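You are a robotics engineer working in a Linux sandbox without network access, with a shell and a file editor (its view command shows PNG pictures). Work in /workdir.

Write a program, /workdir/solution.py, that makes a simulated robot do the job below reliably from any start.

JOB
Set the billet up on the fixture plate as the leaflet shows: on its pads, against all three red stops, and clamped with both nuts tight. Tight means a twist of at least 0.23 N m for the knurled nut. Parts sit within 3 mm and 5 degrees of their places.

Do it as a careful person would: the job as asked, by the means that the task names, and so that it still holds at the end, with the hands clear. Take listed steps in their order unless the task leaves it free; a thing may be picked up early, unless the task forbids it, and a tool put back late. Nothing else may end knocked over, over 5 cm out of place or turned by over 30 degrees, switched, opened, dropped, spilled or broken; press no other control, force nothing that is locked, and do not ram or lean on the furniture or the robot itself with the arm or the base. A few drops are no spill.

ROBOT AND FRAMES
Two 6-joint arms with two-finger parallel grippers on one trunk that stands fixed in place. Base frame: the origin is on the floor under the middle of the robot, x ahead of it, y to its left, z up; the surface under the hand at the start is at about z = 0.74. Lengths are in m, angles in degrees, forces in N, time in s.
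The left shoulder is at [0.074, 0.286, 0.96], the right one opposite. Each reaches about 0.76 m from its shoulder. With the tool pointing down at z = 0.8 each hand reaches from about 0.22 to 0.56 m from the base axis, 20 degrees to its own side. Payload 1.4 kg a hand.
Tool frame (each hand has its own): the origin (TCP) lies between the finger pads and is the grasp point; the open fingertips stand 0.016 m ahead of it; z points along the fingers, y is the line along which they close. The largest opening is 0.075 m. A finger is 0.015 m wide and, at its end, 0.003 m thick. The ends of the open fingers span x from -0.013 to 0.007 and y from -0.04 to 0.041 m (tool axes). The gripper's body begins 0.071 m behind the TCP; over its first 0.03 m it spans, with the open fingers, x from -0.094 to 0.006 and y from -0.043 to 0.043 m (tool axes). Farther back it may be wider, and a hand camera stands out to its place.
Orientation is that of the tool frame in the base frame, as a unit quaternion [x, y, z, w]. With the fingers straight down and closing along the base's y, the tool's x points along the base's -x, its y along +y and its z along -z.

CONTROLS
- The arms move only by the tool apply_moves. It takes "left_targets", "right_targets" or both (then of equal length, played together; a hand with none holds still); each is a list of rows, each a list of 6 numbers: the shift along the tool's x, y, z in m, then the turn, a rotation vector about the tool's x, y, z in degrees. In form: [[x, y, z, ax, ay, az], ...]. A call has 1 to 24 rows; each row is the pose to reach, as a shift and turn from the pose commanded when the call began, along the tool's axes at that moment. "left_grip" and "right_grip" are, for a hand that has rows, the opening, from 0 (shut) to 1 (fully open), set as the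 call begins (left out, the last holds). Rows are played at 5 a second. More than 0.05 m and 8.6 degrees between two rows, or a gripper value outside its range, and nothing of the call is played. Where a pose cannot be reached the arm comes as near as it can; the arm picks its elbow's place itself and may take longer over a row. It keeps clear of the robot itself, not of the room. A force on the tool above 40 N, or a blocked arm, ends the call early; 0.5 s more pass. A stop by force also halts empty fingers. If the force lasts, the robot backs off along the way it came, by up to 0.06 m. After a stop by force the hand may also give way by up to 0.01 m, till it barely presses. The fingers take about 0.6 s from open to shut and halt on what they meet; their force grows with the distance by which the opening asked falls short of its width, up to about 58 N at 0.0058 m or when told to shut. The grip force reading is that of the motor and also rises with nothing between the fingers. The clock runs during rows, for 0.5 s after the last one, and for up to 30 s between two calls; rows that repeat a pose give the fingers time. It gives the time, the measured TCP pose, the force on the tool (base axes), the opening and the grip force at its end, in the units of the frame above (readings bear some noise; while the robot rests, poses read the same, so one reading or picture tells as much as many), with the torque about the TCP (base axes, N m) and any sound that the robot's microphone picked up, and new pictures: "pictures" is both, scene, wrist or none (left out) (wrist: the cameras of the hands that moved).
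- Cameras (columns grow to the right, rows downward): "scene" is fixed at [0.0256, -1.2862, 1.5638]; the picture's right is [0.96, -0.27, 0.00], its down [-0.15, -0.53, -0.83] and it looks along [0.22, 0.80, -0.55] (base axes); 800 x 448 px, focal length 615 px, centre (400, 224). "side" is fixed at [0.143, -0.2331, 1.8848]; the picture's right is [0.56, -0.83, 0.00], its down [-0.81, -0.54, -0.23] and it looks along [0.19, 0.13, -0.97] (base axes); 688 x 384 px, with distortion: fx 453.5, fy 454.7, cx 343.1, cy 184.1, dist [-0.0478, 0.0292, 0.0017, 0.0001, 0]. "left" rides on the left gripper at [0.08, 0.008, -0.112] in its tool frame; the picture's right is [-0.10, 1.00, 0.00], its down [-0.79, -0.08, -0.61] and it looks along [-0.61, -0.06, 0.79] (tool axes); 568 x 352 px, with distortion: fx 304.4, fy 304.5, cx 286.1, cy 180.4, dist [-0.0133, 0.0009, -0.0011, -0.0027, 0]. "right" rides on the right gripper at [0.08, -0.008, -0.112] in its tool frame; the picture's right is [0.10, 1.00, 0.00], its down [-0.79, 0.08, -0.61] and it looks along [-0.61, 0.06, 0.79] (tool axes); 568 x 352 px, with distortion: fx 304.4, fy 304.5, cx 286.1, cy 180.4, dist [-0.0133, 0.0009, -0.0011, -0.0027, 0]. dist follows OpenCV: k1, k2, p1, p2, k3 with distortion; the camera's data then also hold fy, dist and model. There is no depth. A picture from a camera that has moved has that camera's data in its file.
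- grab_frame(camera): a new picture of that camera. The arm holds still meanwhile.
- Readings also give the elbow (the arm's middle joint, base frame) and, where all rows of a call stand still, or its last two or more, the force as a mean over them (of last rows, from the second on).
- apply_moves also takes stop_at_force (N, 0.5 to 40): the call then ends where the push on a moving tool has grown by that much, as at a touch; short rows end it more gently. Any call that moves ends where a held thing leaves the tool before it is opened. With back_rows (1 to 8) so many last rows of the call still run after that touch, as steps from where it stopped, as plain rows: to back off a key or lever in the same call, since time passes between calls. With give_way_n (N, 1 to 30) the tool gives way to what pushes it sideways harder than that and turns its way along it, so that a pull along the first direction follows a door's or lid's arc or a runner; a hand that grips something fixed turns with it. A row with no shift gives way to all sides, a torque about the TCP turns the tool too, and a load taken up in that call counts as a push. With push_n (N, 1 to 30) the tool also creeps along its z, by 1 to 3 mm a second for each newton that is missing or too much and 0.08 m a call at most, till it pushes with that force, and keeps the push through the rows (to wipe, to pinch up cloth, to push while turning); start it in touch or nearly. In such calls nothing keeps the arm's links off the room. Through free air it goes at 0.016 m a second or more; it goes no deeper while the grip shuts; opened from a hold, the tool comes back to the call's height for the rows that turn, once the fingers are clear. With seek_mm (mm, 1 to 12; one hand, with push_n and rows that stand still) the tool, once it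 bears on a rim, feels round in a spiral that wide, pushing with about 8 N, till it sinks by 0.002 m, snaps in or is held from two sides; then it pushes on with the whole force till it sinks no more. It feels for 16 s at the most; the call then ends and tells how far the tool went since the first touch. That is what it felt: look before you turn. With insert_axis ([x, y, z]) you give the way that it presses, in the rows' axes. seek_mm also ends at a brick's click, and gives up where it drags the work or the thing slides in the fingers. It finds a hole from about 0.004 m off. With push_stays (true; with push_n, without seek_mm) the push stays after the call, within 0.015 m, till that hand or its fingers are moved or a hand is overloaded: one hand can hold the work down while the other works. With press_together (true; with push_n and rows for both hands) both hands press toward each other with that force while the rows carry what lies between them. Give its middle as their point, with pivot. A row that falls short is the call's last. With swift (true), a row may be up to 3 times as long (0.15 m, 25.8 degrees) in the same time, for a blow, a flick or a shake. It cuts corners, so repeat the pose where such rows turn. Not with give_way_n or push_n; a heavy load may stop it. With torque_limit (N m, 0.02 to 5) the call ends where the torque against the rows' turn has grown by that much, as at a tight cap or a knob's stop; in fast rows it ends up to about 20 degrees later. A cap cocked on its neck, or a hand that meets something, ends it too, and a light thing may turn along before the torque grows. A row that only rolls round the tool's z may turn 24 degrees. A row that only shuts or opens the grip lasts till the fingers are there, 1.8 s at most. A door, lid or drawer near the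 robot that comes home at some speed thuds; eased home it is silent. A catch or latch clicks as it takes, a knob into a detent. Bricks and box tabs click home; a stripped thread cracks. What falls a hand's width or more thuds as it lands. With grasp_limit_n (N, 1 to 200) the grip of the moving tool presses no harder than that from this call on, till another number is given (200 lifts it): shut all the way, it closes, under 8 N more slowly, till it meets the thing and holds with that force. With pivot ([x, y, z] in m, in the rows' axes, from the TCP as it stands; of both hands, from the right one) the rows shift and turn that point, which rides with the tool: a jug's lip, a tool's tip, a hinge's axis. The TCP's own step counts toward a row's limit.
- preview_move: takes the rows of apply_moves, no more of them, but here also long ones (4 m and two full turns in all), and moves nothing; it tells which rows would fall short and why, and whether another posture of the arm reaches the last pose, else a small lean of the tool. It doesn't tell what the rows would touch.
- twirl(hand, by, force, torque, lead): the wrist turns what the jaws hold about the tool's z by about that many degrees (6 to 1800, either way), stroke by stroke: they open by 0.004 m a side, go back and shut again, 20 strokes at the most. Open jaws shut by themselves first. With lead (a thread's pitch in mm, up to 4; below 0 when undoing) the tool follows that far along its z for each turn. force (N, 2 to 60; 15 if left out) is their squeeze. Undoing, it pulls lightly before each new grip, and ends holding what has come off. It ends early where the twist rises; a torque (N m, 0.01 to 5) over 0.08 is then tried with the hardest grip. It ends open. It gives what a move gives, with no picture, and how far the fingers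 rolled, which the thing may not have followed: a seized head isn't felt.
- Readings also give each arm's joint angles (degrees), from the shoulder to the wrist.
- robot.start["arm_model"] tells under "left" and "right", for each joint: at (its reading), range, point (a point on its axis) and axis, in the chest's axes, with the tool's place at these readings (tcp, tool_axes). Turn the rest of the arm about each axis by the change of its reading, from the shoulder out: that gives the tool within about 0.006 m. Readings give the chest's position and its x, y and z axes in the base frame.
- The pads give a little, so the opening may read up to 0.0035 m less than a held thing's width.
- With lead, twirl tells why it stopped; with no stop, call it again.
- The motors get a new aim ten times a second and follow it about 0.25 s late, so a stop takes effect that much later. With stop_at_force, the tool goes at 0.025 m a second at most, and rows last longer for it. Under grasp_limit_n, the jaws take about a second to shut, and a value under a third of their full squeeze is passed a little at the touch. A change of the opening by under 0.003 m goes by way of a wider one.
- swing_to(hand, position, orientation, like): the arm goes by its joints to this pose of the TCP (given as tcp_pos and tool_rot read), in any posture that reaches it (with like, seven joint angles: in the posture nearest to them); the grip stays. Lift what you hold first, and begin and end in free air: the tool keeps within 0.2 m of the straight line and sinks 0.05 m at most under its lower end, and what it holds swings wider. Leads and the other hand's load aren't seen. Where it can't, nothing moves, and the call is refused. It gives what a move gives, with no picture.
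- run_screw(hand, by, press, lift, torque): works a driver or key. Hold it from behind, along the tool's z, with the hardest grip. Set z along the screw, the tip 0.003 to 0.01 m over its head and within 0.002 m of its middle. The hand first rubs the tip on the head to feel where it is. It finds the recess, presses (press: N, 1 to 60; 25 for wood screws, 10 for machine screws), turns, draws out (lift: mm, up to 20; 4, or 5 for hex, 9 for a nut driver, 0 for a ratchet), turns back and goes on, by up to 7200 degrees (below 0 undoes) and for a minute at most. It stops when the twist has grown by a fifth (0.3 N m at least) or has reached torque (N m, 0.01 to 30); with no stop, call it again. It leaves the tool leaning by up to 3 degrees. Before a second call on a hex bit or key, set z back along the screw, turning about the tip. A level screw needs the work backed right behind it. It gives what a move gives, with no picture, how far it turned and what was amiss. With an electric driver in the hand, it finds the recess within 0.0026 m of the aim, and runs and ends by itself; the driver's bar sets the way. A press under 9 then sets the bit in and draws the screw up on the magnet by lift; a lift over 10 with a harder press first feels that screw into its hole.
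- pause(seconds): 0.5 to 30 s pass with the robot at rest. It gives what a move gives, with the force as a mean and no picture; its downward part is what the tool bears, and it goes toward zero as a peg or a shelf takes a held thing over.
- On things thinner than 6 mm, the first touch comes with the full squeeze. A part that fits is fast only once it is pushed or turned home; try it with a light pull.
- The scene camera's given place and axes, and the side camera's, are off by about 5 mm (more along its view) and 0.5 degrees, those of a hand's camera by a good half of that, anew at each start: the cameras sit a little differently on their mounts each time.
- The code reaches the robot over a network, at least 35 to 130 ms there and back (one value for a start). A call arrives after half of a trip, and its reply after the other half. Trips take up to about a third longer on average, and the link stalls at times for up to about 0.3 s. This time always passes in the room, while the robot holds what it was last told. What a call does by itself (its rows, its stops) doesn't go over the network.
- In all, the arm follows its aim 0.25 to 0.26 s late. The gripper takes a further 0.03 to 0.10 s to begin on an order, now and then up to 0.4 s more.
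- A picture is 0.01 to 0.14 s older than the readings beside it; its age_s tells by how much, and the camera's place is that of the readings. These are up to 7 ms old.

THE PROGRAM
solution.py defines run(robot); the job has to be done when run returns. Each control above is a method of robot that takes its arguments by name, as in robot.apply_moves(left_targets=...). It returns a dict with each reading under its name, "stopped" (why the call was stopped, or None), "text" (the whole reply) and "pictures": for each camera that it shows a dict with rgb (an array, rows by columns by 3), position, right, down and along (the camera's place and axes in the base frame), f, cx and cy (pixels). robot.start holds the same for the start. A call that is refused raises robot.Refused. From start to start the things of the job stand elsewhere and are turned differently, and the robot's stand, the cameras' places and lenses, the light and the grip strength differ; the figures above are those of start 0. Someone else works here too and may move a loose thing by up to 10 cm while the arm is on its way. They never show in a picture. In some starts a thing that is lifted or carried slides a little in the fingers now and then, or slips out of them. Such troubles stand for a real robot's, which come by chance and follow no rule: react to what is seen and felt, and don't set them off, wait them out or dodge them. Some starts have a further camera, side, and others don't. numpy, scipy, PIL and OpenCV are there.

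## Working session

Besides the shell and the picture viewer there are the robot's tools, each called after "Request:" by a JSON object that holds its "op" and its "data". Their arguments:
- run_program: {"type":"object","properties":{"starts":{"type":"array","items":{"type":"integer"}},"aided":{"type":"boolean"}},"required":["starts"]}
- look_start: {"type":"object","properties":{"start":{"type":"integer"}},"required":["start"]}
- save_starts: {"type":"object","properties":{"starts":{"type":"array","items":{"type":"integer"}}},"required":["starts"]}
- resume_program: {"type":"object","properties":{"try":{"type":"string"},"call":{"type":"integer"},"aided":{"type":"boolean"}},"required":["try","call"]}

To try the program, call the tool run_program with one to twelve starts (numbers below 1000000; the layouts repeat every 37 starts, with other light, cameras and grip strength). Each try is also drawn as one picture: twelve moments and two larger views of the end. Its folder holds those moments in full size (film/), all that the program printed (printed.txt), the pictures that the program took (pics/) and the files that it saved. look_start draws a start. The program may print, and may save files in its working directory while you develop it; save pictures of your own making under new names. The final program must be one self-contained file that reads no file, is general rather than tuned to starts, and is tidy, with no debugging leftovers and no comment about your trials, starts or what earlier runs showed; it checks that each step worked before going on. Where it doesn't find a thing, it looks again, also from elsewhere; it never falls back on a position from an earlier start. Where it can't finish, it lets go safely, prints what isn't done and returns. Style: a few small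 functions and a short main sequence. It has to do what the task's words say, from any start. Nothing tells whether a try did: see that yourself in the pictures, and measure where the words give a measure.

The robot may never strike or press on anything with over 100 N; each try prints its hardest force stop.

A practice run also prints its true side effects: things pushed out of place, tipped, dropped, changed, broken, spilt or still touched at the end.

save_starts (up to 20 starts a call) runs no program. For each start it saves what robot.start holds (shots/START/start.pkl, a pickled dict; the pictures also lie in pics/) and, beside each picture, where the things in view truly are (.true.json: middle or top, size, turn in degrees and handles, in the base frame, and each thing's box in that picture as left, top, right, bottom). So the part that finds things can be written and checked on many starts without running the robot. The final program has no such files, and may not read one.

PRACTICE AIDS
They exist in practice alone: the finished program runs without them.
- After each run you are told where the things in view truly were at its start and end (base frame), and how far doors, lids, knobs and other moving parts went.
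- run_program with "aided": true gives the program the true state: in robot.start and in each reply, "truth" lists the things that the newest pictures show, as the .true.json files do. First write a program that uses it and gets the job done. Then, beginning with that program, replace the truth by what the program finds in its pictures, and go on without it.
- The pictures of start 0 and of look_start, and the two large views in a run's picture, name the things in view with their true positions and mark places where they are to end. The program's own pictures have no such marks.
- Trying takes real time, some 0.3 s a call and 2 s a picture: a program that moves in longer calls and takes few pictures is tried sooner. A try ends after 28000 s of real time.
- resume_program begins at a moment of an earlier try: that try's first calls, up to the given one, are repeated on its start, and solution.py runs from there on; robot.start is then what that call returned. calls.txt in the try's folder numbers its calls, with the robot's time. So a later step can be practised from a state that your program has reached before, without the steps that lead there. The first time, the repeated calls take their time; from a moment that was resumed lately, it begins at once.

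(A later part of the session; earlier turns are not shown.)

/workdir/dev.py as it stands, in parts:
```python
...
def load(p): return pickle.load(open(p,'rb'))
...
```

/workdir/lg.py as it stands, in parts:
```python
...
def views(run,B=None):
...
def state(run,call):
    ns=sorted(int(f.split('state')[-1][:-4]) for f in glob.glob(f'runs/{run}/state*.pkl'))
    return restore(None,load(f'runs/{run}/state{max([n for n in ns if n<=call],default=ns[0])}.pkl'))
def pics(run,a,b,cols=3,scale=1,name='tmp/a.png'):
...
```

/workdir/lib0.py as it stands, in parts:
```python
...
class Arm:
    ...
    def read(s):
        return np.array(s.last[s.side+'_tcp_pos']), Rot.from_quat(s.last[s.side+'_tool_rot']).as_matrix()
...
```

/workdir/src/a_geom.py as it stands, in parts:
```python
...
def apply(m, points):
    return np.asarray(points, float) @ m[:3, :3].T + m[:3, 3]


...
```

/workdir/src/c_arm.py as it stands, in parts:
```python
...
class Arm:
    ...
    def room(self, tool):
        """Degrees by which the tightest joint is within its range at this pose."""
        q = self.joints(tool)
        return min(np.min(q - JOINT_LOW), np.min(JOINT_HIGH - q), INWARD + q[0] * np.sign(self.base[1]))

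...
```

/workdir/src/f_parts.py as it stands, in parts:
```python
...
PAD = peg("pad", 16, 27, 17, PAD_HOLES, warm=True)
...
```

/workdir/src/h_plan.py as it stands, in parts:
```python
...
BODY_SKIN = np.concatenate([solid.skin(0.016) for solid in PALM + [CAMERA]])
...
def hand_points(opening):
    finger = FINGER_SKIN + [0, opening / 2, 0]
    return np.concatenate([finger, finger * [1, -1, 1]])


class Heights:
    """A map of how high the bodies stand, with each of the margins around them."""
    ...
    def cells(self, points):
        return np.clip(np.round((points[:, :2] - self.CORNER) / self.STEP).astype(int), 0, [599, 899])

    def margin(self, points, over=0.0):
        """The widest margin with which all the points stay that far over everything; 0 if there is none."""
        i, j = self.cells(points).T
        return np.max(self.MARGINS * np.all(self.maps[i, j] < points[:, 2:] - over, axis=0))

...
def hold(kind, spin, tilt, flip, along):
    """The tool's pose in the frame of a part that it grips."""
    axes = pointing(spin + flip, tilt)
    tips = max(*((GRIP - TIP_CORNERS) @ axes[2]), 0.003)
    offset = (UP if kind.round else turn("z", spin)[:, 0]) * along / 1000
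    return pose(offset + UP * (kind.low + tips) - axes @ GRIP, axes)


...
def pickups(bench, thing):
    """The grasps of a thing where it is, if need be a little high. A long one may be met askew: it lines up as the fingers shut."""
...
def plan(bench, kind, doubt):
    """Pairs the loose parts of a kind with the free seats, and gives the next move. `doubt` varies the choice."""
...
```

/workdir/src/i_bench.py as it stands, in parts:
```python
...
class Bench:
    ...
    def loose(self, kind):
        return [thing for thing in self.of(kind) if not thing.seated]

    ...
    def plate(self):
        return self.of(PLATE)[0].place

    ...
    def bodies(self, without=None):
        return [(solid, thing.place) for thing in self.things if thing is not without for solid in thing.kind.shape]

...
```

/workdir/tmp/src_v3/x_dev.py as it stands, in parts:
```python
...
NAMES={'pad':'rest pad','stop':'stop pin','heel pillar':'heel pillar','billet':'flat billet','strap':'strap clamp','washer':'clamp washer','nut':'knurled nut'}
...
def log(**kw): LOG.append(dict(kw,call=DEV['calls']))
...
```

```bash
cd /workdir && cat > tmp/x.py <<'E'
exec(open('lg.py').read())
pics('031_start6',139,236,4,0.7)
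V,N=views('031_start6')
for n in N:
    if n.get('now'):
        print(n['line'][:60],[ (np.round(t['centre'],4),t.get('tilt')) for t in n['now'] if t['name']=='rest pad'])
E
python - < tmp/x.py
```

```text
108 refine [1.68 1.86] [-0. -0.  0.] [(array([0.46, 0.25, 0.75]), 0), (array([0.19, 0.23, 0.75]), 0), (array([0.18, 0.11, 0.75]), 0)]
112 refine [1.69 1.83 1.71] [-0.1 -0.4 -0.4] [(array([0.46, 0.25, 0.75]), 0), (array([0.19, 0.23, 0.75]), 0), (array([0.18, 0.11, 0.75]), 0)]
114 gripped 0.0144 [-0.3  0.5  0.6] [(array([0.46, 0.25, 0.75]), 0), (array([0.19, 0.23, 0.75]), 0), (array([0.18, 0.11, 0.75]), 0)]
119 line up [ 1.3  0.6 -0.2] [1.54 1.6  1.65 0.7  0.34] [-0. [(array([ 0.34, -0.01,  0.8 ]), 0), (array([0.19, 0.23, 0.75]), 0), (array([0.18, 0.11, 0.75]), 0)]
123 insert 0 0 [-0.5 -0.4] [-0.2 -0.9 -0.9] [-1.  1.  2.] [(array([ 0.34, -0.01,  0.77]), 0), (array([0.19, 0.23, 0.75]), 0), (array([0.18, 0.11, 0.75]), 0)]
130 refine [2.06 1.4 ] [-0.   0.3 -0. ] [(array([ 0.34, -0.01,  0.77]), 0), (array([0.19, 0.23, 0.75]), 0), (array([0.18, 0.11, 0.75]), 0)]
139 refine [2.28 2.13] [0. 0. 0.] [(array([ 0.34, -0.01,  0.77]), 0), (array([0.19, 0.23, 0.75]), 0), (array([0.18, 0.11, 0.75]), 0)]
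142 refine [2.27 2.12 1.99] [-0.2  0.2 -0.3] [(array([ 0.34, -0.01,  0.77]), 0), (array([0.19, 0.23, 0.75]), 0), (array([0.18, 0.11, 0.75]), 0)]
145 gripped 0.0144 [0.7 0.4 0.1] [(array([ 0.34, -0.01,  0.77]), 0), (array([0.19, 0.23, 0.75]), 0), (array([0.18, 0.11, 0.75]), 0)]
150 line up [ 1.2  1.4 -0.2] [1.6  1.72 1.8  1.84 1.83] [-4. [(array([ 0.34, -0.01,  0.77]), 0), (array([ 0.3 , -0.01,  0.8 ]), 1), (array([0.18, 0.11, 0.75]), 0)]
154 insert 0 0 [-0.5 -0.5] [-0.1 -0.8  4.2] [-1. -1.  2.] [(array([ 0.34, -0.01,  0.77]), 0), (array([ 0.3 , -0.01,  0.78]), 0), (array([0.18, 0.11, 0.75]), 0)]
161 refine [1.17 0.62] [ 5.2  0.8 -0.7] [(array([ 0.34, -0.01,  0.77]), 0), (array([ 0.3 , -0.01,  0.77]), 20), (array([0.18, 0.11, 0.75]), 0)]
166 refine [1.44 1.62] [0.1 0.2 0.7] [(array([ 0.34, -0.01,  0.77]), 0), (array([ 0.3 , -0.01,  0.77]), 20), (array([0.18, 0.11, 0.75]), 0)]
169 refine [1.43 1.66 1.39] [-0.1 -0.   0.9] [(array([ 0.34, -0.01,  0.77]), 0), (array([ 0.3 , -0.01,  0.77]), 20), (array([0.18, 0.11, 0.75]), 0)]
172 gripped 0.0144 [ 0.2 -0.5  1.4] [(array([ 0.34, -0.01,  0.77]), 0), (array([ 0.3 , -0.01,  0.77]), 18), (array([0.18, 0.11, 0.75]), 0)]
177 line up [ 0.2 -0.  -0.7] [0.89 0.95 0.8  0.64 0.15] [-2. [(array([ 0.34, -0.01,  0.77]), 0), (array([ 0.3 , -0.01,  0.8 ]), 18), (array([0.18, 0.11, 0.75]), 0)]
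181 insert 0 0 [-0.1 -0.1] [-0.1  0.4  6.8] [-1.  0.  4.] [(array([ 0.34, -0.01,  0.77]), 0), (array([ 0.3 , -0.01,  0.78]), 18), (array([0.18, 0.11, 0.75]), 0)]
188 refine [0.18 0.  ] [-1.1  1.2 -0. ] [(array([ 0.34, -0.01,  0.77]), 0), (array([0.3 , 0.01, 0.77]), 90), (array([0.18, 0.11, 0.75]), 0)]
206 refine [1.44 1.96] [ 0. -0.  0.] [(array([ 0.34, -0.01,  0.77]), 0), (array([0.3 , 0.01, 0.77]), 90), (array([0.18, 0.11, 0.75]), 0)]
209 refine [1.43 1.96 2.01] [-0.2  0.  -0. ] [(array([ 0.34, -0.01,  0.77]), 0), (array([0.3 , 0.01, 0.77]), 90), (array([0.18, 0.11, 0.75]), 0)]
212 gripped 0.0144 [-1.1 -0.5  0.3] [(array([ 0.34, -0.01,  0.77]), 0), (array([0.3 , 0.01, 0.77]), 90), (array([0.18, 0.11, 0.75]), 0)]
217 line up [-0.8 -0.7 -0.3] [1.54 1.63 1.67 1.67 1.61] [0.3 [(array([ 0.34, -0.01,  0.77]), 0), (array([0.3 , 0.01, 0.77]), 90), (array([ 0.32, -0.09,  0.8 ]), 1)]
220 insert 0 0 [ 0.5 -0.4] [-0.1  0.1 -1.6] [1. 0. 3.] [(array([ 0.34, -0.01,  0.77]), 0), (array([0.3 , 0.01, 0.77]), 90), (array([ 0.32, -0.09,  0.77]), 0)]
228 refine [1.83 2.13] [-0.3 -0.  -0.4] [(array([ 0.34, -0.01,  0.77]), 0), (array([0.3 , 0.01, 0.77]), 90), (array([ 0.32, -0.09,  0.77]), 0)]
```

View /workdir/tmp/a.png

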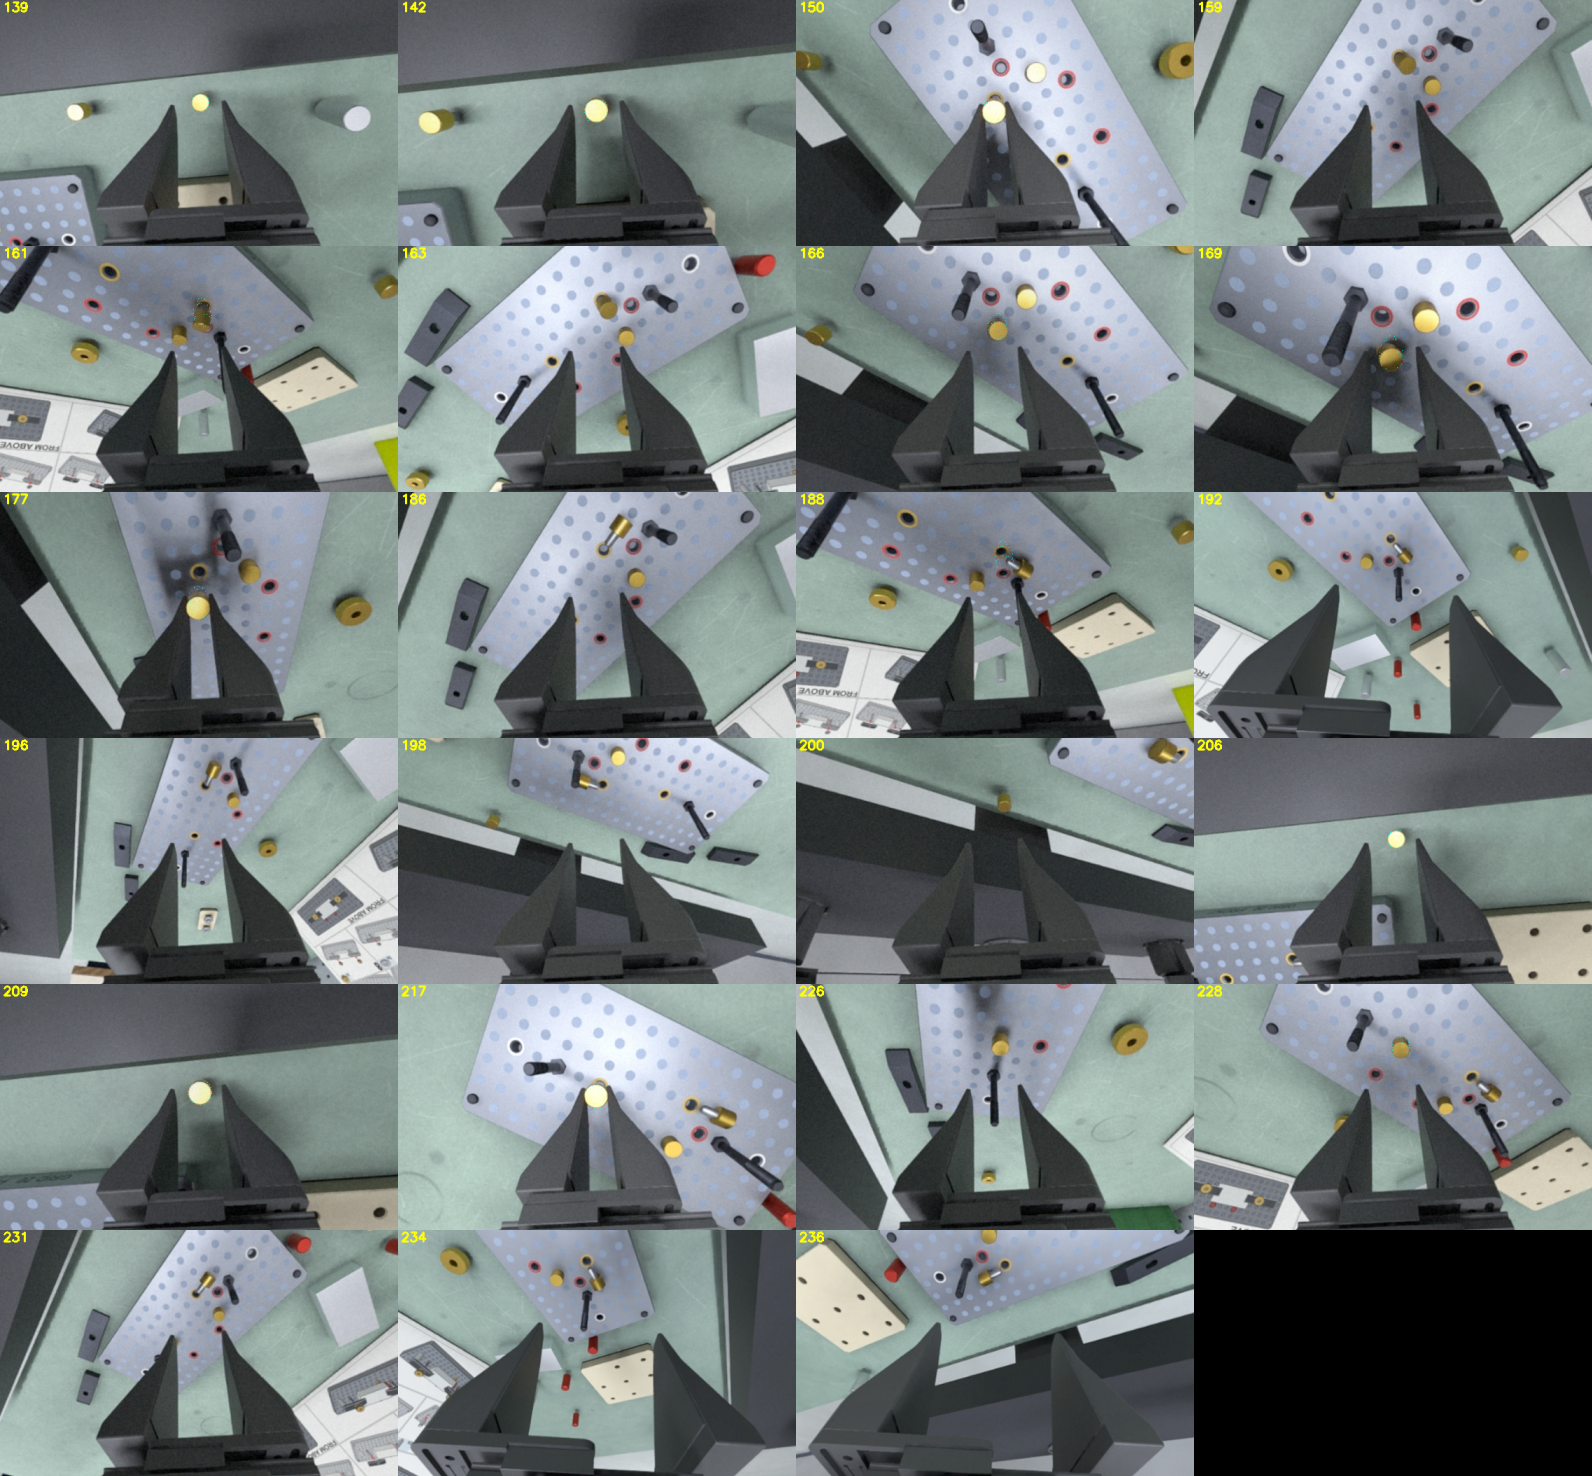

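```bash
cd /workdir && kill 29600; cat > tmp/x.py <<'E'
exec(open('lg.py').read())
B=state('031_start6',228)
t=B.loose(PAD)[0]; print(t.place, B.plate[:3,3])
P=pickups(B,t); print(len(P),sorted([(round(g.cost,1),w[0].side,w[1:]) for w,g in P.items()])[:10])
print(plan(B,PAD,0))
# slide statistics
import os
rows=[]
for d in sorted(glob.glob('runs/0[23]*')):
    if d<'runs/022' or not os.path.exists(d+'/log.pkl'): continue
    L=[l for l in load(d+'/log.pkl') if 'line' in l]
    g=None;plan_=None
    for l in L:
        w=l['line'].split()
        if w[1]=='plan': plan_=l['line']
        if w[1]=='gripped': g=l
        if w[1]=='line' and l.get('now') and g and g.get('now'):
            nm=NAMES[l['kind']]
            near=lambda L_:min((np.array(t['centre']) for t in L_['now'] if t['name']==nm),key=lambda c:np.linalg.norm(c-L_['tool'][:3,3]),default=None)
            a,b=near(g),near(l)
            if a is None or b is None: continue
            true=(b-l['tool'][:3,3])[2]-(a-g['tool'][:3,3])[2]
            est=(l['place']-l['before'])[2,3]
            rows.append((d,l['call'],l['kind'],true*1e3,est*1e3,plan_))
print(len(rows))
for r in rows:
    if abs(r[3])>3.5 or abs(r[4])>3: print(r[0][5:],r[1],r[2],'true %.1f est %.1f'%r[3:5],r[5][:50])
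E
python - < tmp/x.py
```

```text
Traceback (most recent call last):
  File "<stdin>", line 3, in <module>
IndexError: list index out of range
```

```bash
cd /workdir && sed -i 's/B=state(.031_start6.,228)/B=state("031_start6",222)/; s/t=B.loose(PAD)\[0\]/t=[t for t in B.loose(PAD) if t.place[2,2]<.5][0]/; /^print(plan(B/d' tmp/x.py && python - < tmp/x.py
```

```text
[[-0.   -1.   -0.07  0.3 ]
 [ 0.   -0.07  1.   -0.  ]
 [-1.    0.    0.    0.77]
 [ 0.    0.    0.    1.  ]] [ 0.32 -0.05  0.77]
0 []
566
025_start17 423 heel pillar true -16.5 est -5.4 403 plan heel pillar right (-45, 0, 0) 3.4 7.2 dir
025_start23 232 stop true -13.3 est -10.7 212 plan stop right (10, 0, 0) 0.3 0.7 direct
025_start23 241 stop true -14.3 est -0.3 212 plan stop right (10, 0, 0) 0.3 0.7 direct
025_start23 330 stop true 9.5 est -15.4 310 plan stop right (-50, 0, 0) 3.7 13.3 [[0.52, -
025_start23 376 stop true -13.5 est -0.0 353 plan stop right (50, 0, 0) 4.6 8.8 direct
025_start23 383 stop true -13.8 est -0.2 353 plan stop right (50, 0, 0) 4.6 8.8 direct
025_start31 133 pad true -6.3 est 0.4 113 plan pad left (60, 0, 0) 4.5 10.6 direct
025_start31 139 pad true -7.0 est 0.0 113 plan pad left (60, 0, 0) 4.5 10.6 direct
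025_start5 326 stop true -8.8 est 0.0 307 plan stop right (-40, 0, 0) 4.8 8.0 direct
026_start27 206 stop true -9.8 est -9.3 185 plan stop right (10, 0, 0) 0.3 0.6 direct
026_start31 418 heel pillar true -10.2 est -1.5 400 plan heel pillar right (30, 0, 0) 1.7 3.4 dire
026_start31 427 heel pillar true -9.1 est -6.8 400 plan heel pillar right (30, 0, 0) 1.7 3.4 dire
026_start33 295 stop true -8.1 est 0.1 278 plan stop left (-45, 0, 0) 3.4 7.6 direct
026_start33 498 strap true -4.2 est -0.9 479 plan strap right (15, 180, -3) 2.1 3.3 direct
026_start35 387 heel pillar true -15.0 est -5.6 368 plan heel pillar right (-45, 0, 0) 3.4 7.1 dir
027_start26 281 stop true -8.6 est 0.6 261 plan stop left (55, 0, 0) 2.6 8.0 direct
030_start12 275 stop true -10.8 est -9.3 256 plan stop left (35, 0, 0) 2.3 4.4 direct
030_start12 381 heel pillar true -3.7 est -1.2 364 plan heel pillar left (25, 0, 0) 1.1 3.2 direc
030_start15 220 pad true -8.8 est -0.3 198 plan pad right (55, 0, 0) 2.6 8.1 direct
030_start16 231 stop true -7.1 est -7.2 213 plan stop right (10, 0, 0) 0.3 0.6 direct
030_start18 295 billet true -4.1 est -0.7 275 plan billet right (20, 0, 0) 0.9 2.8 direct
030_start28 351 billet true -7.0 est -1.6 332 plan billet right (25, 0, 0) 1.3 3.7 direct
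030_start28 484 strap true -4.9 est 0.2 465 plan strap right (35, 180, 22) 3.8 7.9 direct
030_start6 179 pad true 0.4 est -8.1 159 plan pad left (-25, 0, 0) 2.1 4.0 direct
031_start11 364 heel pillar true -11.4 est -13.5 345 plan heel pillar left (35, 0, 0) 2.1 4.3 direc
031_start21 228 pad true -4.9 est -0.0 212 plan pad right (-45, 0, 0) 3.8 8.9 direct
031_start21 353 billet true -6.3 est -2.6 331 plan billet right (20, 0, 0) 0.8 2.8 direct
031_start21 417 heel pillar true -12.9 est -15.0 401 plan heel pillar left (25, 0, 0) 1.1 2.7 direc
031_start21 426 heel pillar true -12.3 est -0.8 401 plan heel pillar left (25, 0, 0) 1.1 2.7 direc
031_start21 502 heel pillar true -15.1 est 0.0 484 plan heel pillar right (-50, 0, 0) 3.0 7.3 dir
031_start24 405 heel pillar true -12.0 est -10.4 384 plan heel pillar left (30, 0, 0) 1.7 3.4 direc
031_start25 417 heel pillar true -15.9 est -0.6 399 plan heel pillar right (55, 0, 0) 2.8 7.8 dire
031_start25 727 nut true -5.6 est -2.0 709 plan nut right (20, 0, 0) 0.8 1.6 direct
031_start25 737 nut true -5.6 est -0.2 709 plan nut right (20, 0, 0) 0.8 1.6 direct
031_start29 206 pad true -7.4 est -0.3 188 plan pad right (55, 0, 0) 2.7 8.1 direct
031_start29 212 pad true -8.1 est -0.2 188 plan pad right (55, 0, 0) 2.7 8.1 direct
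031_start6 150 pad true -0.7 est -6.6 130 plan pad left (-25, 0, 0) 2.0 3.8 direct
```

```bash
cd /workdir && cat > tmp/x.py <<'E'
exec(open('lg.py').read())
np.set_printoptions(precision=4)
B=state('031_start6',222)
t=[t for t in B.loose(PAD) if t.place[2,2]<.5][0]; print(t.place,B.plate)
H=Heights(B.bodies(t))
for x in B.things: print(x.kind.name,x.centre)
for spin in (180,0):
  for tilt in range(-180,180,15):
    tool=t.place@hold(PAD,spin,tilt,0,0)
    if tool[2,2]<-.3:
        pts=apply(tool,hand_points(.024)); i,j=H.cells(pts).T; bad=pts[H.maps[i,j,0]>=pts[:,2]-.001]
        print(spin,tilt,[round(a.room(tool)) for a in B.arms],H.margin(pts,.001),H.margin(apply(tool,BODY_SKIN),.003),bad[:2])
E
python - < tmp/x.py
```

```text
[[-0.     -0.9976 -0.0695  0.2994]
 [ 0.     -0.0695  0.9976 -0.0033]
 [-1.      0.      0.      0.7727]
 [ 0.      0.      0.      1.    ]] [[ 1.     -0.0078  0.      0.3195]
 [ 0.0078  1.      0.     -0.0483]
 [ 0.      0.      1.      0.765 ]
 [ 0.      0.      0.      1.    ]]
trunk [0.   0.   0.55]
plate [ 0.3195 -0.0483  0.8   ]
leaflet [ 0.6115 -0.0423  0.88  ]
billet [0.4734 0.1089 0.755 ]
strap [ 0.2225 -0.1755  0.7462]
strap [ 0.2631 -0.2948  0.7462]
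nut [ 0.3578 -0.4066  0.7502]
nut [ 0.45   -0.0718  0.7504]
stop [0.3493 0.1122 0.7626]
stop [0.4439 0.1862 0.7625]
stop [0.5061 0.3369 0.7625]
pad [ 0.3392 -0.0082  0.7655]
washer [ 0.4816 -0.374   0.7607]
washer [ 0.4617 -0.3215  0.7608]
heel pillar [0.5237 0.1849 0.7685]
heel pillar [0.2025 0.3472 0.7685]
rack [0.3369 0.2425 0.75  ]
washer stand [ 0.4749 -0.3478  0.7432]
pad [ 0.3198 -0.0883  0.7655]
pad [0.2985 0.0101 0.7727]
180 -150 [-17, -495] 0.0 0.0 [[ 0.312  -0.0113  0.7628]
 [ 0.3148 -0.0111  0.7628]]
180 -135 [-11, -178] 0.0 0.0 [[ 0.3174 -0.0894  0.7788]
 [ 0.3173 -0.0873  0.7766]]
180 -120 [-11, 1] 0.0 0.0 [[0.3125 0.0252 0.7718]]
180 -105 [-14, 25] 0.0 0.016 [[0.3124 0.0258 0.7702]]
180 -90 [-18, 29] 0.0 0.016 [[0.3131 0.0258 0.7727]
 [0.3124 0.0256 0.7687]]
180 -75 [-24, 33] 0.0 0.016 [[0.3166 0.0287 0.795 ]
 [0.3161 0.0275 0.7912]]
180 -60 [-31, 38] 0.0 0.016 [[0.3167 0.0265 0.7954]
 [0.3151 0.0271 0.7951]]
180 -45 [-38, 25] 0.0 0.016 [[0.3166 0.025  0.7982]
 [0.3135 0.0274 0.7962]]
180 -30 [-318, 16] 0.0 0.0 [[0.3164 0.0255 0.8027]
 [0.3163 0.028  0.7994]]
0 30 [-732, -26] 0.0 0.0 [[0.2838 0.0475 0.7628]
 [0.281  0.0473 0.7628]]
0 45 [-406, -20] 0.0 0.002 [[0.3106 0.0348 0.7685]
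 [0.3139 0.0371 0.7709]]
0 60 [-50, -19] 0.0 0.016 [[0.3105 0.0353 0.7722]
 [0.3134 0.0363 0.7725]]
0 75 [14, -22] 0.0 0.016 [[0.3091 0.03   0.7726]
 [0.3132 0.0306 0.7742]]
0 90 [27, -26] 0.0 0.016 [[0.3159 0.0348 0.7939]
 [0.3153 0.0348 0.7899]]
0 105 [32, -32] 0.0 0.016 [[0.3157 0.0357 0.798 ]
 [0.3161 0.0317 0.7975]]
0 120 [37, -38] 0.0 0.0 [[0.3163 0.0278 0.8016]
 [0.3158 0.026  0.7966]]
0 135 [37, -45] 0.004 0.0 []
0 150 [28, -95] 0.004 0.0 []
```

```bash
cd /workdir && cat > tmp/x.py <<'E'
exec(open('lg.py').read())
np.set_printoptions(precision=1)
import os
for d in sorted(glob.glob('runs/0[23]*')):
    if d<'runs/024' or not os.path.exists(d+'/log.pkl') or 'done' not in open(d+'/printed.txt').read(): continue
    L=load(d+'/log.pkl')
    T=[l['truth'] for l in L if l.get('truth')]
    last={}
    for t in T[-3:]:
        for nm in set(x['name'] for x in t): last[nm]=[x for x in t if x['name']==nm] if len([x for x in t if x['name']==nm])>=len(last.get(nm,[])) else last[nm]
    pl=[x for t in T for x in t if 'plate' in x['name']][-1]
    c=np.array(pl['centre'])
    print(d[5:],*[np.round(1000*(np.array(x['centre'])-c)[:2],1).tolist()+[x['yaw']] for n in('strap clamp','flat billet') for x in last.get(n,[])])
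print(pl); print(last['strap clamp'])
E
python - < tmp/x.py; ls start0 start0/pics; cat start0/pics/000_scene.true.json 2>/dev/null | head -c 1500
```

```text
start0:
pics

start0/pics:
000_left.json
000_left.png
000_right.json
000_right.png
000_scene.json
000_scene.png
000_side.json
000_side.pngTraceback (most recent call last):
  File "<stdin>", line 11, in <module>
IndexError: list index out of range
```

View /workdir/start0/pics/000_side.png

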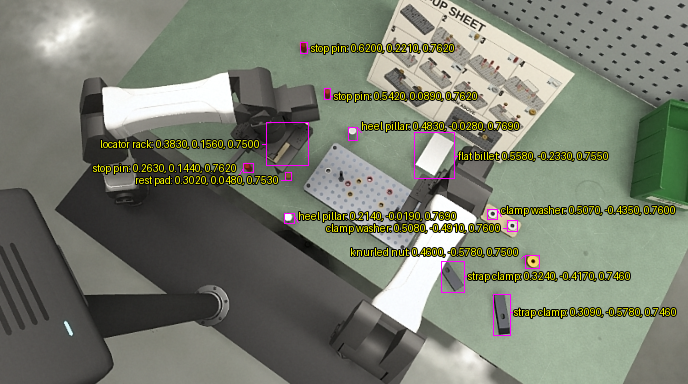

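```bash
cd /workdir && cat > tmp/x.py <<'E'
exec(open('lg.py').read())
np.set_printoptions(precision=1)
import os
for d in sorted(glob.glob('runs/0[23]*')):
    if d<'runs/024' or not os.path.exists(d+'/log.pkl') or 'done' not in open(d+'/printed.txt').read(): continue
    L=load(d+'/log.pkl')
    T=[l['truth'] for l in L if l.get('truth')]
    last={}
    for t in T:
        for nm in set(x['name'] for x in t):
            xs=[x for x in t if x['name']==nm]
            if len(xs)>={'flat billet':1,'rest pad':3,'stop pin':3}.get(nm,2): last[nm]=xs
    nuts=np.array(sorted([x['centre'] for x in last['knurled nut']],key=lambda c:c[1])); c=nuts.mean(0)
    print(d[5:],*[np.round(1000*(np.array(x['centre'])-c)[:2],1).tolist()+[x['yaw']] for n in('strap clamp','flat billet') for x in sorted(last.get(n,[]),key=lambda x:x['centre'][1])], np.round(1000*(nuts[1]-nuts[0])))
print(last['strap clamp'])
E
python - < tmp/x.py
```

```text
024_start0 [-1.0, -87.0, -90.0] [0.0, 87.0, 92.0] [5.0, 1.0, 89.0] [  0. 160.   0.]
024_start20 [0.0, -87.0, -89.0] [0.0, 85.0, 90.0] [5.0, 1.0, 89.0] [  0. 160.   0.]
024_start4 [0.0, -87.0, -89.0] [1.0, 86.0, 90.0] [5.0, 1.0, -91.0] [  0. 160.   0.]
024_start9 [0.0, -86.0, -89.0] [1.0, 84.0, 91.0] [5.0, 1.0, -91.0] [  0. 160.   0.]
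025_start13 [-1.0, -85.0, -89.0] [1.0, 85.0, 90.0] [5.0, 1.0, 90.0] [  0. 160.   0.]
025_start14 [0.0, -86.0, -90.0] [0.0, 86.0, 91.0] [4.0, 1.0, 88.0] [  0. 160.   0.]
025_start17 [-1.0, -83.0, -90.0] [0.0, 83.0, 91.0] [5.0, 1.0, -91.0] [  0. 160.   0.]
025_start5 [0.0, -85.0, -89.0] [1.0, 84.0, 90.0] [4.0, 1.0, 89.0] [  0. 160.   0.]
026_start2 [0.0, -85.0, -89.0] [1.0, 85.0, 90.0] [4.0, 1.0, -92.0] [  0. 160.   0.]
026_start27 [0.0, -87.0, -91.0] [0.0, 87.0, 90.0] [5.0, 1.0, 88.0] [  0. 160.   0.]
026_start31 [1.0, -84.0, -90.0] [0.0, 86.0, 91.0] [5.0, 1.0, 90.0] [  0. 160.   0.]
026_start33 [1.0, -85.0, -91.0] [0.0, 87.0, 90.0] [5.0, 1.0, 92.0] [  0. 160.   0.]
026_start35 [-1.0, -87.0, -89.0] [1.0, 85.0, 90.0] [4.0, 1.0, 89.0] [  0. 160.   0.]
027_start1 [1.0, -87.0, -89.0] [1.0, 83.0, 90.0] [4.0, 2.0, 89.0] [  0. 160.   0.]
027_start10 [0.0, -86.0, -89.0] [1.0, 87.0, 90.0] [5.0, 1.0, 89.0] [  0. 160.   0.]
027_start26 [-1.0, -87.0, -90.0] [1.0, 85.0, 90.0] [5.0, 1.0, -90.0] [  0. 160.   0.]
027_start3 [0.0, -85.0, -89.0] [1.0, 85.0, 90.0] [4.0, 1.0, 89.0] [  0. 160.   0.]
027_start8 [0.0, -87.0, -90.0] [1.0, 85.0, 90.0] [5.0, 1.0, 89.0] [  0. 160.   0.]
029_start23 [0.0, -85.0, -90.0] [0.0, 85.0, 90.0] [5.0, 1.0, -91.0] [  0. 160.   0.]
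030_start12 [1.0, -87.0, -91.0] [1.0, 87.0, 90.0] [4.0, 0.0, 91.0] [  0. 160.   0.]
030_start15 [0.0, -87.0, -89.0] [1.0, 85.0, 90.0] [4.0, 1.0, -91.0] [  0. 160.   0.]
030_start16 [0.0, -86.0, -89.0] [1.0, 85.0, 91.0] [5.0, 1.0, 90.0] [  0. 160.   0.]
030_start18 [0.0, -87.0, -89.0] [0.0, 86.0, 90.0] [5.0, 1.0, -91.0] [  0. 160.   0.]
030_start19 [-1.0, -86.0, -90.0] [1.0, 85.0, 90.0] [5.0, 1.0, 89.0] [  0. 160.   0.]
030_start28 [-1.0, -84.0, -90.0] [1.0, 86.0, 91.0] [5.0, 1.0, 89.0] [  0. 160.   0.]
030_start7 [-1.0, -85.0, -89.0] [0.0, 87.0, 92.0] [5.0, 1.0, 89.0] [  0. 160.   0.]
031_start11 [0.0, -87.0, -89.0] [1.0, 87.0, 90.0] [5.0, 1.0, 89.0] [  0. 160.   0.]
031_start21 [-1.0, -87.0, -90.0] [1.0, 83.0, 90.0] [5.0, 1.0, -91.0] [  0. 160.   0.]
031_start22 [-1.0, -83.0, -91.0] [1.0, 86.0, 90.0] [5.0, 0.0, -91.0] [  0. 160.   0.]
031_start24 [0.0, -87.0, -90.0] [1.0, 85.0, 89.0] [5.0, 1.0, -91.0] [  0. 160.   0.]
031_start25 [-1.0, -84.0, -91.0] [1.0, 84.0, 90.0] [5.0, 1.0, 89.0] [  0. 160.   0.]
031_start29 [0.0, -86.0, -90.0] [0.0, 86.0, 90.0] [5.0, 1.0, -91.0] [  0. 160.   0.]
031_start30 [0.0, -87.0, -89.0] [1.0, 83.0, 91.0] [5.0, 1.0, -90.0] [  0. 160.   0.]
031_start32 [0.0, -87.0, -90.0] [0.0, 84.0, 90.0] [5.0, 1.0, -91.0] [  0. 160.   0.]
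[{'name': 'strap clamp', 'centre': [0.37, -0.237, 0.814], 'size': [0.094, 0.026, 0.012], 'yaw': -90.0, 'tilt': 0, 'foot_top_z': [0.808, 0.82]}, {'name': 'strap clamp', 'centre': [0.37, -0.066, 0.814], 'size': [0.094, 0.026, 0.012], 'yaw': 90.0, 'tilt': 0, 'foot_top_z': [0.808, 0.82]}]
```

```bash
cd /workdir && grep -h "line up" runs/0{25,26,27,28,29,30,31}*/notes.txt | python -c "
import sys,re
import numpy as np
for l in sys.stdin:
    a=[np.array(x.split(),float) for x in re.findall(r'\[([^\]]*)\]',l)]
    if len(a[1])==5 and (a[1].max()>a[1][0]+.12 or a[1][0]<.6): print(l.strip())
"
```

```text
142 line up [ 0.3  0.2 -0.2] [1.47 1.52 1.6  0.69 0.55] [-0.7 -0.2 -0.4]
179 line up [ 0.6 -0.2 -0.4] [1.72 1.85 1.88 1.51 0.51] [ 0.2 -0.4  0.1]
210 line up [ 1.   1.2 -0.1] [1.4  1.64 1.79 0.65 0.77] [-0.9 -0.5  0.8]
243 line up [0.5 0.4 0. ] [1.58 1.71 1.79 0.89 0.65] [-0.9  0.1  0.8]
207 line up [-0.1  1.1  0. ] [1.63 1.78 1.76 0.62 0.67] [0.2 0.1 0.1]
263 line up [ 1.1  1.  -0.2] [1.05 1.16 1.25 0.83 0.57] [-0.6 -0.2  1.5]
302 line up [ 0.7  1.  -0.2] [1.49 1.64 0.74 0.78 0.79] [-1.   0.  -0.6]
217 line up [-0.4  0.5 -0.6] [1.53 1.74 1.84 1.13 0.42] [-0.7  0.2  2.1]
254 line up [-0.1 -0.2 -0.5] [1.44 1.58 1.24 0.47 0.64] [-1.   0.1 -0.6]
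423 line up [ 0.1  0.3 -0.1] [1.66 1.86 1.87 1.68 1.36] [-3.   0.4  4.6]
214 line up [0.5 1.9 0.3] [1.66 1.81 1.67 0.75 0.94] [-0.1 -0.2 -0. ]
246 line up [ 0.2 -0.  -0.5] [1.09 1.2  1.25 0.58 0.47] [0.3 0.3 0.2]
355 line up [ 0.3 -0.4  1.1] [1.42 1.58 1.17 0.56 0.17] [0.3 0.2 0.2]
113 line up [0.9 0.4 0.1] [1.33 1.47 1.02 0.65 0.56] [ 0.1 -0.1  0.1]
232 line up [2.4 0.6 0.2] [0.88 1.27 1.31 1.52 1.62] [ 1.7  0.4 10.6]
276 line up [ 0.4 -0.1 -0.2] [1.31 1.54 1.63 0.87 0.89] [-0.6  0.1  0.4]
330 line up [ 0.2  0.1 -0.3] [0.17 0.4  0.45 0.57 0.31] [-12.    1.    9.6]
292 line up [0.8 0.1 0.1] [1.37 1.52 1.27 1.05 1.02] [-0.1  0.3 -0.1]
235 line up [-0.2 -0.2 -0.5] [1.16 1.28 1.4  0.96 0.6 ] [-1.   0.   0.4]
206 line up [0.7 1.2 0.6] [1.34 1.54 1.46 1.08 1.11] [-0.9 -0.   0.7]
212 line up [0.3 1.  0.1] [1.54 1.75 1.74 0.75 0.89] [-0.6  0.2  1.4]
249 line up [0.1 0.1 0. ] [1.38 1.52 0.76 0.59 0.68] [-0.5  0.1 -0.3]
282 line up [ 0.4  0.7 -0.2] [1.52 1.74 1.83 1.7  0.89] [-1.3  0.1  0.2]
323 line up [-0.8  0.9  0.2] [1.58 1.71 1.06 1.18 1.26] [-0.4  0.4 -0.2]
110 line up [ 0.   0.8 -0.4] [1.57 1.68 1.71 1.01 0.66] [-0.6 -0.  -0.4]
206 line up [0.2 0.7 0.1] [1.09 1.24 1.41 1.56 1.64] [1.4 0.1 9.2]
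302 line up [0. 0. 0.] [0.94 1.2  0.82 0.2  0.2 ] [-0.6  0.8 -0.2]
178 line up [ 0.7  1.5 -0.6] [1.96 2.09 0.73 0.48 0.46] [ 0.3 -0.2  0.2]
418 line up [ 0.4  0.7 -0.2] [0.66 0.82 0.79 0.83 0.74] [1.6 0.2 0.8]
427 line up [-0.3  0.7 -0.4] [0.57 0.72 0.85 0.87 0.6 ] [3.5 0.1 5.9]
264 line up [ 1.   1.6 -0.2] [1.85 1.98 0.79 0.96 0.94] [-0.8 -0.1 -0.4]
468 line up [ 0.2 -0.4  0.1] [1.64 1.82 1.45 1.08 0.96] [0.5 0.  0.3]
140 line up [ 0.7 -0.3 -0.3] [1.57 1.65 1.72 0.52 0.51] [-0.1  0.1 -0. ]
167 line up [-0.1 -0.7 -0.4] [1.55 1.61 1.71 0.58 0.67] [-0.3 -0.1 -0.2]
199 line up [ 0.9 -0.3  0.4] [1.32 1.52 1.13 0.62 0.77] [-0.6  0.2 -0.4]
268 line up [1.  0.5 0.4] [1.48 1.67 1.48 0.83 0.86] [ 0.1 -0.   0.1]
387 line up [ 0.4 -0.1 -0.4] [1.35 1.51 1.65 1.63 1.46] [-3.2  0.2  4.8]
450 line up [2.3 0.2 1.2] [1.37 1.52 1.47 0.83 0.52] [-0.2 -0.1 -0.2]
237 line up [ 0.1  0.1 -0.5] [1.46 1.69 0.92 0.69 0.54] [-0.8  0.2  0.2]
265 line up [-0.2  0.6 -0.6] [1.81 1.94 0.68 0.74 0.55] [-0.4  0.  -0.2]
175 line up [ 1.   0.8 -0. ] [1.53 1.67 0.63 0.72 0.8 ] [-0.3 -0.2 -0.2]
206 line up [-0.3  1.4 -0.4] [1.48 1.67 1.55 0.66 0.74] [-0.6 -0.1 -0.3]
238 line up [ 0.8  0.1 -0.2] [1.14 1.27 1.24 0.51 0.32] [-0.8 -0.1 -0.5]
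459 line up [ 0.7 -0.6 -0.1] [1.07 1.2  1.15 0.77 0.75] [-2.  -0.5 -1.5]
203 line up [ 1.6 -0.9  0.8] [1.4  1.65 1.53 0.9  1.04] [-0.9 -0.1  0.7]
233 line up [ 0.8  0.3 -0. ] [1.24 1.3  1.36 0.54 0.62] [-0.6  0.3 -0.3]
266 line up [0.3 0.2 0.2] [1.63 1.8  1.18 0.93 1.01] [ 0.2 -0.2  0.1]
404 line up [-0.7 -0.4  0.4] [0.99 1.14 0.63 0.54 0.61] [-0.5 -0.  -0.3]
110 line up [-0.5  0.6 -0.3] [1.29 1.43 0.55 0.64 0.69] [-0.6  0.1 -0.4]
222 line up [ 0.1  0.5 -0.1] [1.3  1.44 0.63 0.56 0.62] [-0.9  0.2 -0.5]
253 line up [ 0.6  0.5 -0.3] [1.43 1.57 1.66 1.67 0.83] [-1.1  0.3  0.7]
114 line up [ 0.6 -0.3 -0.3] [1.49 1.56 1.65 0.98 0.57] [-0.   0.2 -0. ]
219 line up [-0.3  0.8 -0.1] [1.69 1.81 1.89 1.08 0.61] [-0.2  0.  -0.1]
251 line up [-1.2 -0.6 -0. ] [1.56 1.69 0.82 0.87 0.76] [-0.3 -0.1 -0.2]
112 line up [ 0.5 -0.4 -0.1] [1.41 1.58 1.65 0.55 0.67] [-1.   0.1 -0. ]
184 line up [ 0.1  0.  -0.1] [1.53 1.62 1.67 0.97 0.7 ] [-0.8  0.1 -0.5]
210 line up [-0.   0.2 -0.4] [1.61 1.74 1.8  0.91 0.66] [-0.1  0.  -0.1]
231 line up [ 0.7  0.6 -0.1] [1.45 1.71 0.93 0.69 0.72] [-0.9 -0.1 -0. ]
157 line up [ 0.7  0.5 -0.2] [1.17 1.21 1.33 0.62 0.66] [-0.7 -0.1 -0.4]
207 line up [ 1.1  0.5 -0.1] [1.37 1.54 1.06 0.61 0.67] [-0.3 -0.  -0.1]
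240 line up [ 1.3  1.  -0.2] [1.12 1.23 1.32 0.67 0.81] [-1.2 -0.  -0.6]
275 line up [ 0.3  0.3 -0.5] [1.15 1.21 1.45 1.57 1.33] [ 5.1 -0.   7.7]
184 line up [ 0.1 -0.8 -0.4] [1.48 1.57 1.63 1.31 0.72] [-0.2  0.  -0.1]
310 line up [ 0.2 -0.3 -0.7] [1.47 1.69 1.81 1.01 1.01] [-1.1 -0.1 -0. ]
201 line up [ 0.1  0.8 -0.6] [1.6  1.74 0.95 0.48 0.83] [-1.4  0.1 -0.8]
231 line up [-0.   0.6 -0.1] [1.26 1.49 1.72 1.8  1.33] [ 1.  -0.   7.1]
261 line up [-0.   0.  -0.3] [1.27 1.39 1.48 1.39 1.04] [-0.9  0.1  1.3]
177 line up [ 0.4 -0.  -0.3] [1.4  1.54 1.6  1.05 0.59] [-0.8 -0.   1.5]
233 line up [ 0.8 -0.8 -0.4] [1.2  1.34 1.44 0.73 0.58] [-0.7  0.3  0.8]
295 line up [0. 0. 0.] [1.27 1.47 1.2  0.74 0.22] [ 0.8 -0.1  0.5]
174 line up [ 1.3  1.4 -0.4] [1.58 1.71 1.06 0.58 0.66] [-0.4  0.  -0.2]
183 line up [ 0.4  0.1 -0.2] [1.48 1.72 1.52 0.9  1.03] [-0.7 -0.1  0.6]
214 line up [ 0.4  0.1 -0.1] [1.58 1.73 1.72 0.76 0.67] [-0.4 -0.  -0.2]
244 line up [-0.1  0.2 -0.7] [1.61 1.81 0.78 0.6  0.58] [-0.9 -0.2 -0.2]
274 line up [ 1.   0.9 -0.3] [1.48 1.74 1.85 1.33 0.76] [-1.  -0.1  0.7]
211 line up [-0.6  1.  -0.5] [1.41 1.54 0.69 0.75 0.75] [-0.8 -0.1 -0.4]
351 line up [0. 0. 0.] [0.97 1.15 1.15 0.85 0.35] [ 1.6 -1.2  1. ]
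179 line up [-0.3 -0.1 -0.6] [1.52 1.64 1.71 1.75 1.7 ] [-4.2 -0.6  7. ]
210 line up [ 1.1  1.1 -0.2] [1.64 1.76 1.71 0.89 0.82] [-0.7 -0.1 -0.4]
241 line up [ 1.3 -0.2  0.5] [1.42 1.62 0.89 0.93 1.08] [-1.1  0.  -0.6]
272 line up [-0.2  0.1 -0.5] [1.45 1.59 1.59 0.89 0.89] [-0.4  0.1 -0.2]
116 line up [ 0.6  0.1 -0.9] [1.5  1.61 1.7  0.59 0.6 ] [-0.4 -0.1 -0.3]
209 line up [-0.5  0.3 -0.3] [1.61 1.74 1.84 0.99 0.7 ] [-0.9  0.1  1.1]
199 line up [ 0.2 -0.3 -0.1] [1.48 1.66 0.88 0.29 0.39] [-0.7 -0.1 -0.4]
235 line up [-0.3 -0.4 -0.6] [1.53 1.77 0.92 0.83 0.89] [-1.8  0.2 -2.1]
268 line up [0.3 1.  0.3] [1.57 1.72 1.04 0.92 0.94] [ 0.1 -0.1  0.1]
333 line up [ 0.3  0.9 -0.4] [1.31 1.45 1.4  0.76 0.41] [ 0.5 -0.   0.3]
364 line up [-0.8  0.1  0.1] [0.6  0.81 1.2  1.29 1.28] [ 7.6 -0.3 11.1]
116 line up [ 0.9 -0.1 -0.2] [1.33 1.5  1.51 0.6  0.05] [-0.5 -0.1 -0.3]
148 line up [ 0.9  0.3 -0.4] [1.44 1.53 1.6  0.38 0.38] [-0.8  0.3 -0.5]
257 line up [-0.4  0.4  0.3] [1.58 1.75 0.83 0.43 0.02] [-1.1  0.1 -0.6]
287 line up [ 1.1 -0.1 -0.4] [1.48 1.62 1.26 0.65 0.58] [-0.2 -0.1 -0.1]
317 line up [ 0.4 -0.1 -0.1] [1.35 1.47 1.56 0.69 0.03] [-1.2  0.1 -0.5]
353 line up [-0.5 -0.1  0.5] [0.98 1.12 0.99 0.92 0.87] [3.  0.  1.7]
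417 line up [ 0.4 -0.1  0.4] [0.54 0.62 0.59 0.83 0.81] [ 6.3 -0.7 13.6]
110 line up [ 0.7  0.3 -0.4] [1.56 1.72 1.74 1.32 0.51] [-0.1  0.1 -0.1]
170 line up [ 0.6 -0.4  0.6] [1.72 1.77 1.84 0.17 0.21] [-0.1 -0.  -0. ]
199 line up [ 0.7  1.1 -0.1] [1.38 1.55 1.2  0.63 0.63] [-0.3  0.1 -0.2]
228 line up [ 1.7  0.4 -0.3] [1.45 1.57 1.69 0.97 0.74] [-0.8  0.2  0.5]
237 line up [1.2 1.8 0.1] [1.44 1.54 1.63 1.04 1.14] [-0.   0.1 -0. ]
146 line up [ 0.5  0.1 -0.1] [1.6  1.68 1.74 0.73 0.02] [-0.6  0.  -0.3]
205 line up [1.6 1.1 0.3] [1.24 1.5  1.71 0.7  0.63] [-0.6 -0.2  1.5]
238 line up [ 0.5 -0.2 -0.1] [1.4  1.61 1.56 0.9  0.83] [-1.   0.2 -0.2]
273 line up [-0.1  0.1 -0.1] [1.56 1.74 0.69 0.68 0.59] [-0.5 -0.  -0.3]
405 line up [-0.3 -0.1 -0.2] [0.7  0.94 1.15 1.26 1.28] [ 5.  -0.5  9.1]
444 line up [ 0.7 -0.2 -0.1] [1.37 1.6  1.54 1.35 1.05] [-0.3  0.1  2.9]
200 line up [ 1.2 -0.2  0.1] [1.45 1.62 1.05 0.75 0.58] [-0.7 -0.  -0.4]
231 line up [-0.9  2.4 -0.5] [1.47 1.65 0.55 0.42 0.46] [-1.3  0.5 -0.8]
272 line up [ 0.3  0.7 -0.4] [1.31 1.53 1.68 1.36 0.41] [-0.9 -0.   0.8]
484 line up [-0.3 -0.4  0.6] [1.48 1.62 0.5  0.3  0.53] [-0.3  0.  -0.2]
287 line up [ 1.2  0.7 -0.1] [1.36 1.54 1.66 0.84 0.06] [-1.2  0.3 -0.4]
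322 line up [0.8 1.  0.4] [1.34 1.47 0.81 0.81 0.42] [-0.9 -0.2 -0.5]
358 line up [0. 0. 0.] [0.93 1.16 0.31 0.16 0.16] [-1.1 -0.3 -0.8]
455 line up [ 0.3  0.1 -0.1] [1.46 1.7  1.47 1.07 0.91] [-0.7  0.2  1.4]
270 line up [ 1.4  1.1 -0.3] [1.43 1.67 0.61 0.67 0.47] [-1.3 -0.2 -0.9]
303 line up [ 0.3 -0.5 -0.2] [1.32 1.46 1.37 0.55 0.  ] [-0.9  0.3 -0.5]
121 line up [-0.2 -0.2 -0.4] [1.7  1.84 1.89 0.53 0.55] [-0.2  0.2 -0.1]
213 line up [-0.7 -0.4  0.3] [1.39 1.61 1.02 0.7  0.59] [-0.3  0.3  1.1]
240 line up [ 0.4 -0.4 -0.1] [1.45 1.68 1.77 0.88 0.89] [-0.7  0.4  0.1]
271 line up [-0.1  0.5 -0.1] [1.71 1.86 0.72 0.8  0.77] [-0.   0.1  0. ]
150 line up [ 1.2  1.4 -0.2] [1.6  1.72 1.8  1.84 1.83] [-4.2 -0.5  5.3]
217 line up [-0.8 -0.7 -0.3] [1.54 1.63 1.67 1.67 1.61] [0.3 0.2 0.2]
```

```bash
cd /workdir && python - <<'E'
import re,glob,numpy as np,collections
R=collections.defaultdict(list)
for f in sorted(glob.glob('runs/0[23]*/notes.txt')):
    if f<'runs/025': continue
    kind=None
    for l in open(f):
        w=l.split()
        if len(w)>2 and w[1]=='plan': kind=w[2]; pl=l.strip()
        if len(w)>2 and w[1]=='insert':
            a=[np.array(x.split(),float) for x in re.findall(r'\[([^\]]*)\]',l)]
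            R[kind].append(a[1][2])
            if 2.5<a[1][2]<(9 if kind!='strap' else 22) and kind!='nut' and not(kind=='washer' and a[1][2]<6): print(f[5:-10],pl[:50],l.strip())
for k,v in R.items(): print(k,len(v),np.round(np.percentile(v,[0,5,25,50,75,85,95,100]),1))
E
```

```text
025_start14 157 plan pad left (5, 0, 0) 1.1 1.7 direct 177 insert 0 0 [-0.6 -0.2] [-1.8  1.2  2.8] [ 1. -3.  2.]
025_start14 280 plan stop left (20, 0, 0) 1.2 2.0 direct 315 insert 0 0 [-0.4 -0.4] [ 1.1 -1.3  3.2] [ 2. -2.  0.]
026_start23 298 plan stop right (25, 0, 0) 1.4 2.5 direct 326 insert 0 0 [-0.   0.6] [0.4 0.6 5.7] [-1. -1.  2.]
026_start31 476 plan strap right (40, 180, -3) 3.6 6.8 direct 504 insert 0 0 [-1.   0.3] [0.1 1.  3. ] [ 0.  0. -1.]
030_start12 424 plan strap right (15, 180, 22) 2.1 4.3 direct 450 insert 0 0 [0.7 1.4] [1.3 1.5 3.3] [ 3.  3. -2.]
030_start28 465 plan strap right (35, 180, 22) 3.8 7.9 direct 491 insert 0 0 [-1.  -0.2] [0.9 1.9 3.5] [ 1. -0.  1.]
031_start11 409 plan strap right (15, 180, 22) 2.5 4.7 direct 435 insert 0 0 [0.  1.4] [0.9 1.8 3.2] [ 5.  5. -1.]
031_start21 212 plan pad right (-45, 0, 0) 3.8 8.9 direct 230 insert 0 0 [-0.2 -0.3] [ 0.7 -0.3  6.8] [-4. -2.  9.]
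031_start21 401 plan heel pillar left (25, 0, 0) 1.1 2.7 direc 424 insert 0 0 [0.1 0.3] [ 2.3 -2.6  7.2] [-4.  4.  3.]
031_start21 401 plan heel pillar left (25, 0, 0) 1.1 2.7 direc 433 insert 0 0 [-1.3  0.3] [ 0.1 -1.6  6.9] [ 1. -1.  4.]
031_start25 209 plan stop right (5, 0, 0) 0.3 0.5 direct 235 insert 0 0 [0.5 0.3] [-0.8 -0.5  8.7] [3. 1. 7.]
031_start6 130 plan pad left (-25, 0, 0) 2.0 3.8 direct 154 insert 0 0 [-0.5 -0.5] [-0.1 -0.8  4.2] [-1. -1.  2.]
031_start6 161 plan pad left (0, 0, 0) 0.9 1.4 direct 181 insert 0 0 [-0.1 -0.1] [-0.1  0.4  6.8] [-1.  0.  4.]
pad 151 [-4.2 -1.8 -1.  -0.3  0.8  9.3 12.2 12.9]
stop 127 [-3.7 -2.7 -1.9 -1.1 -0.2  0.6 10.7 13.4]
heel 85 [-4.1 -2.1 -1.2 -0.4  1.7 10.  11.3 18.4]
strap 66 [-2.  -1.1 -0.5 -0.2  0.6  1.6  3.4 24.1]
washer 65 [ 0.2  0.9  1.6  2.6  3.5  4.1 12.2 15.1]
nut 69 [ 3.2  4.1  4.9  5.4  6.1  6.5  8.8 11. ]
```

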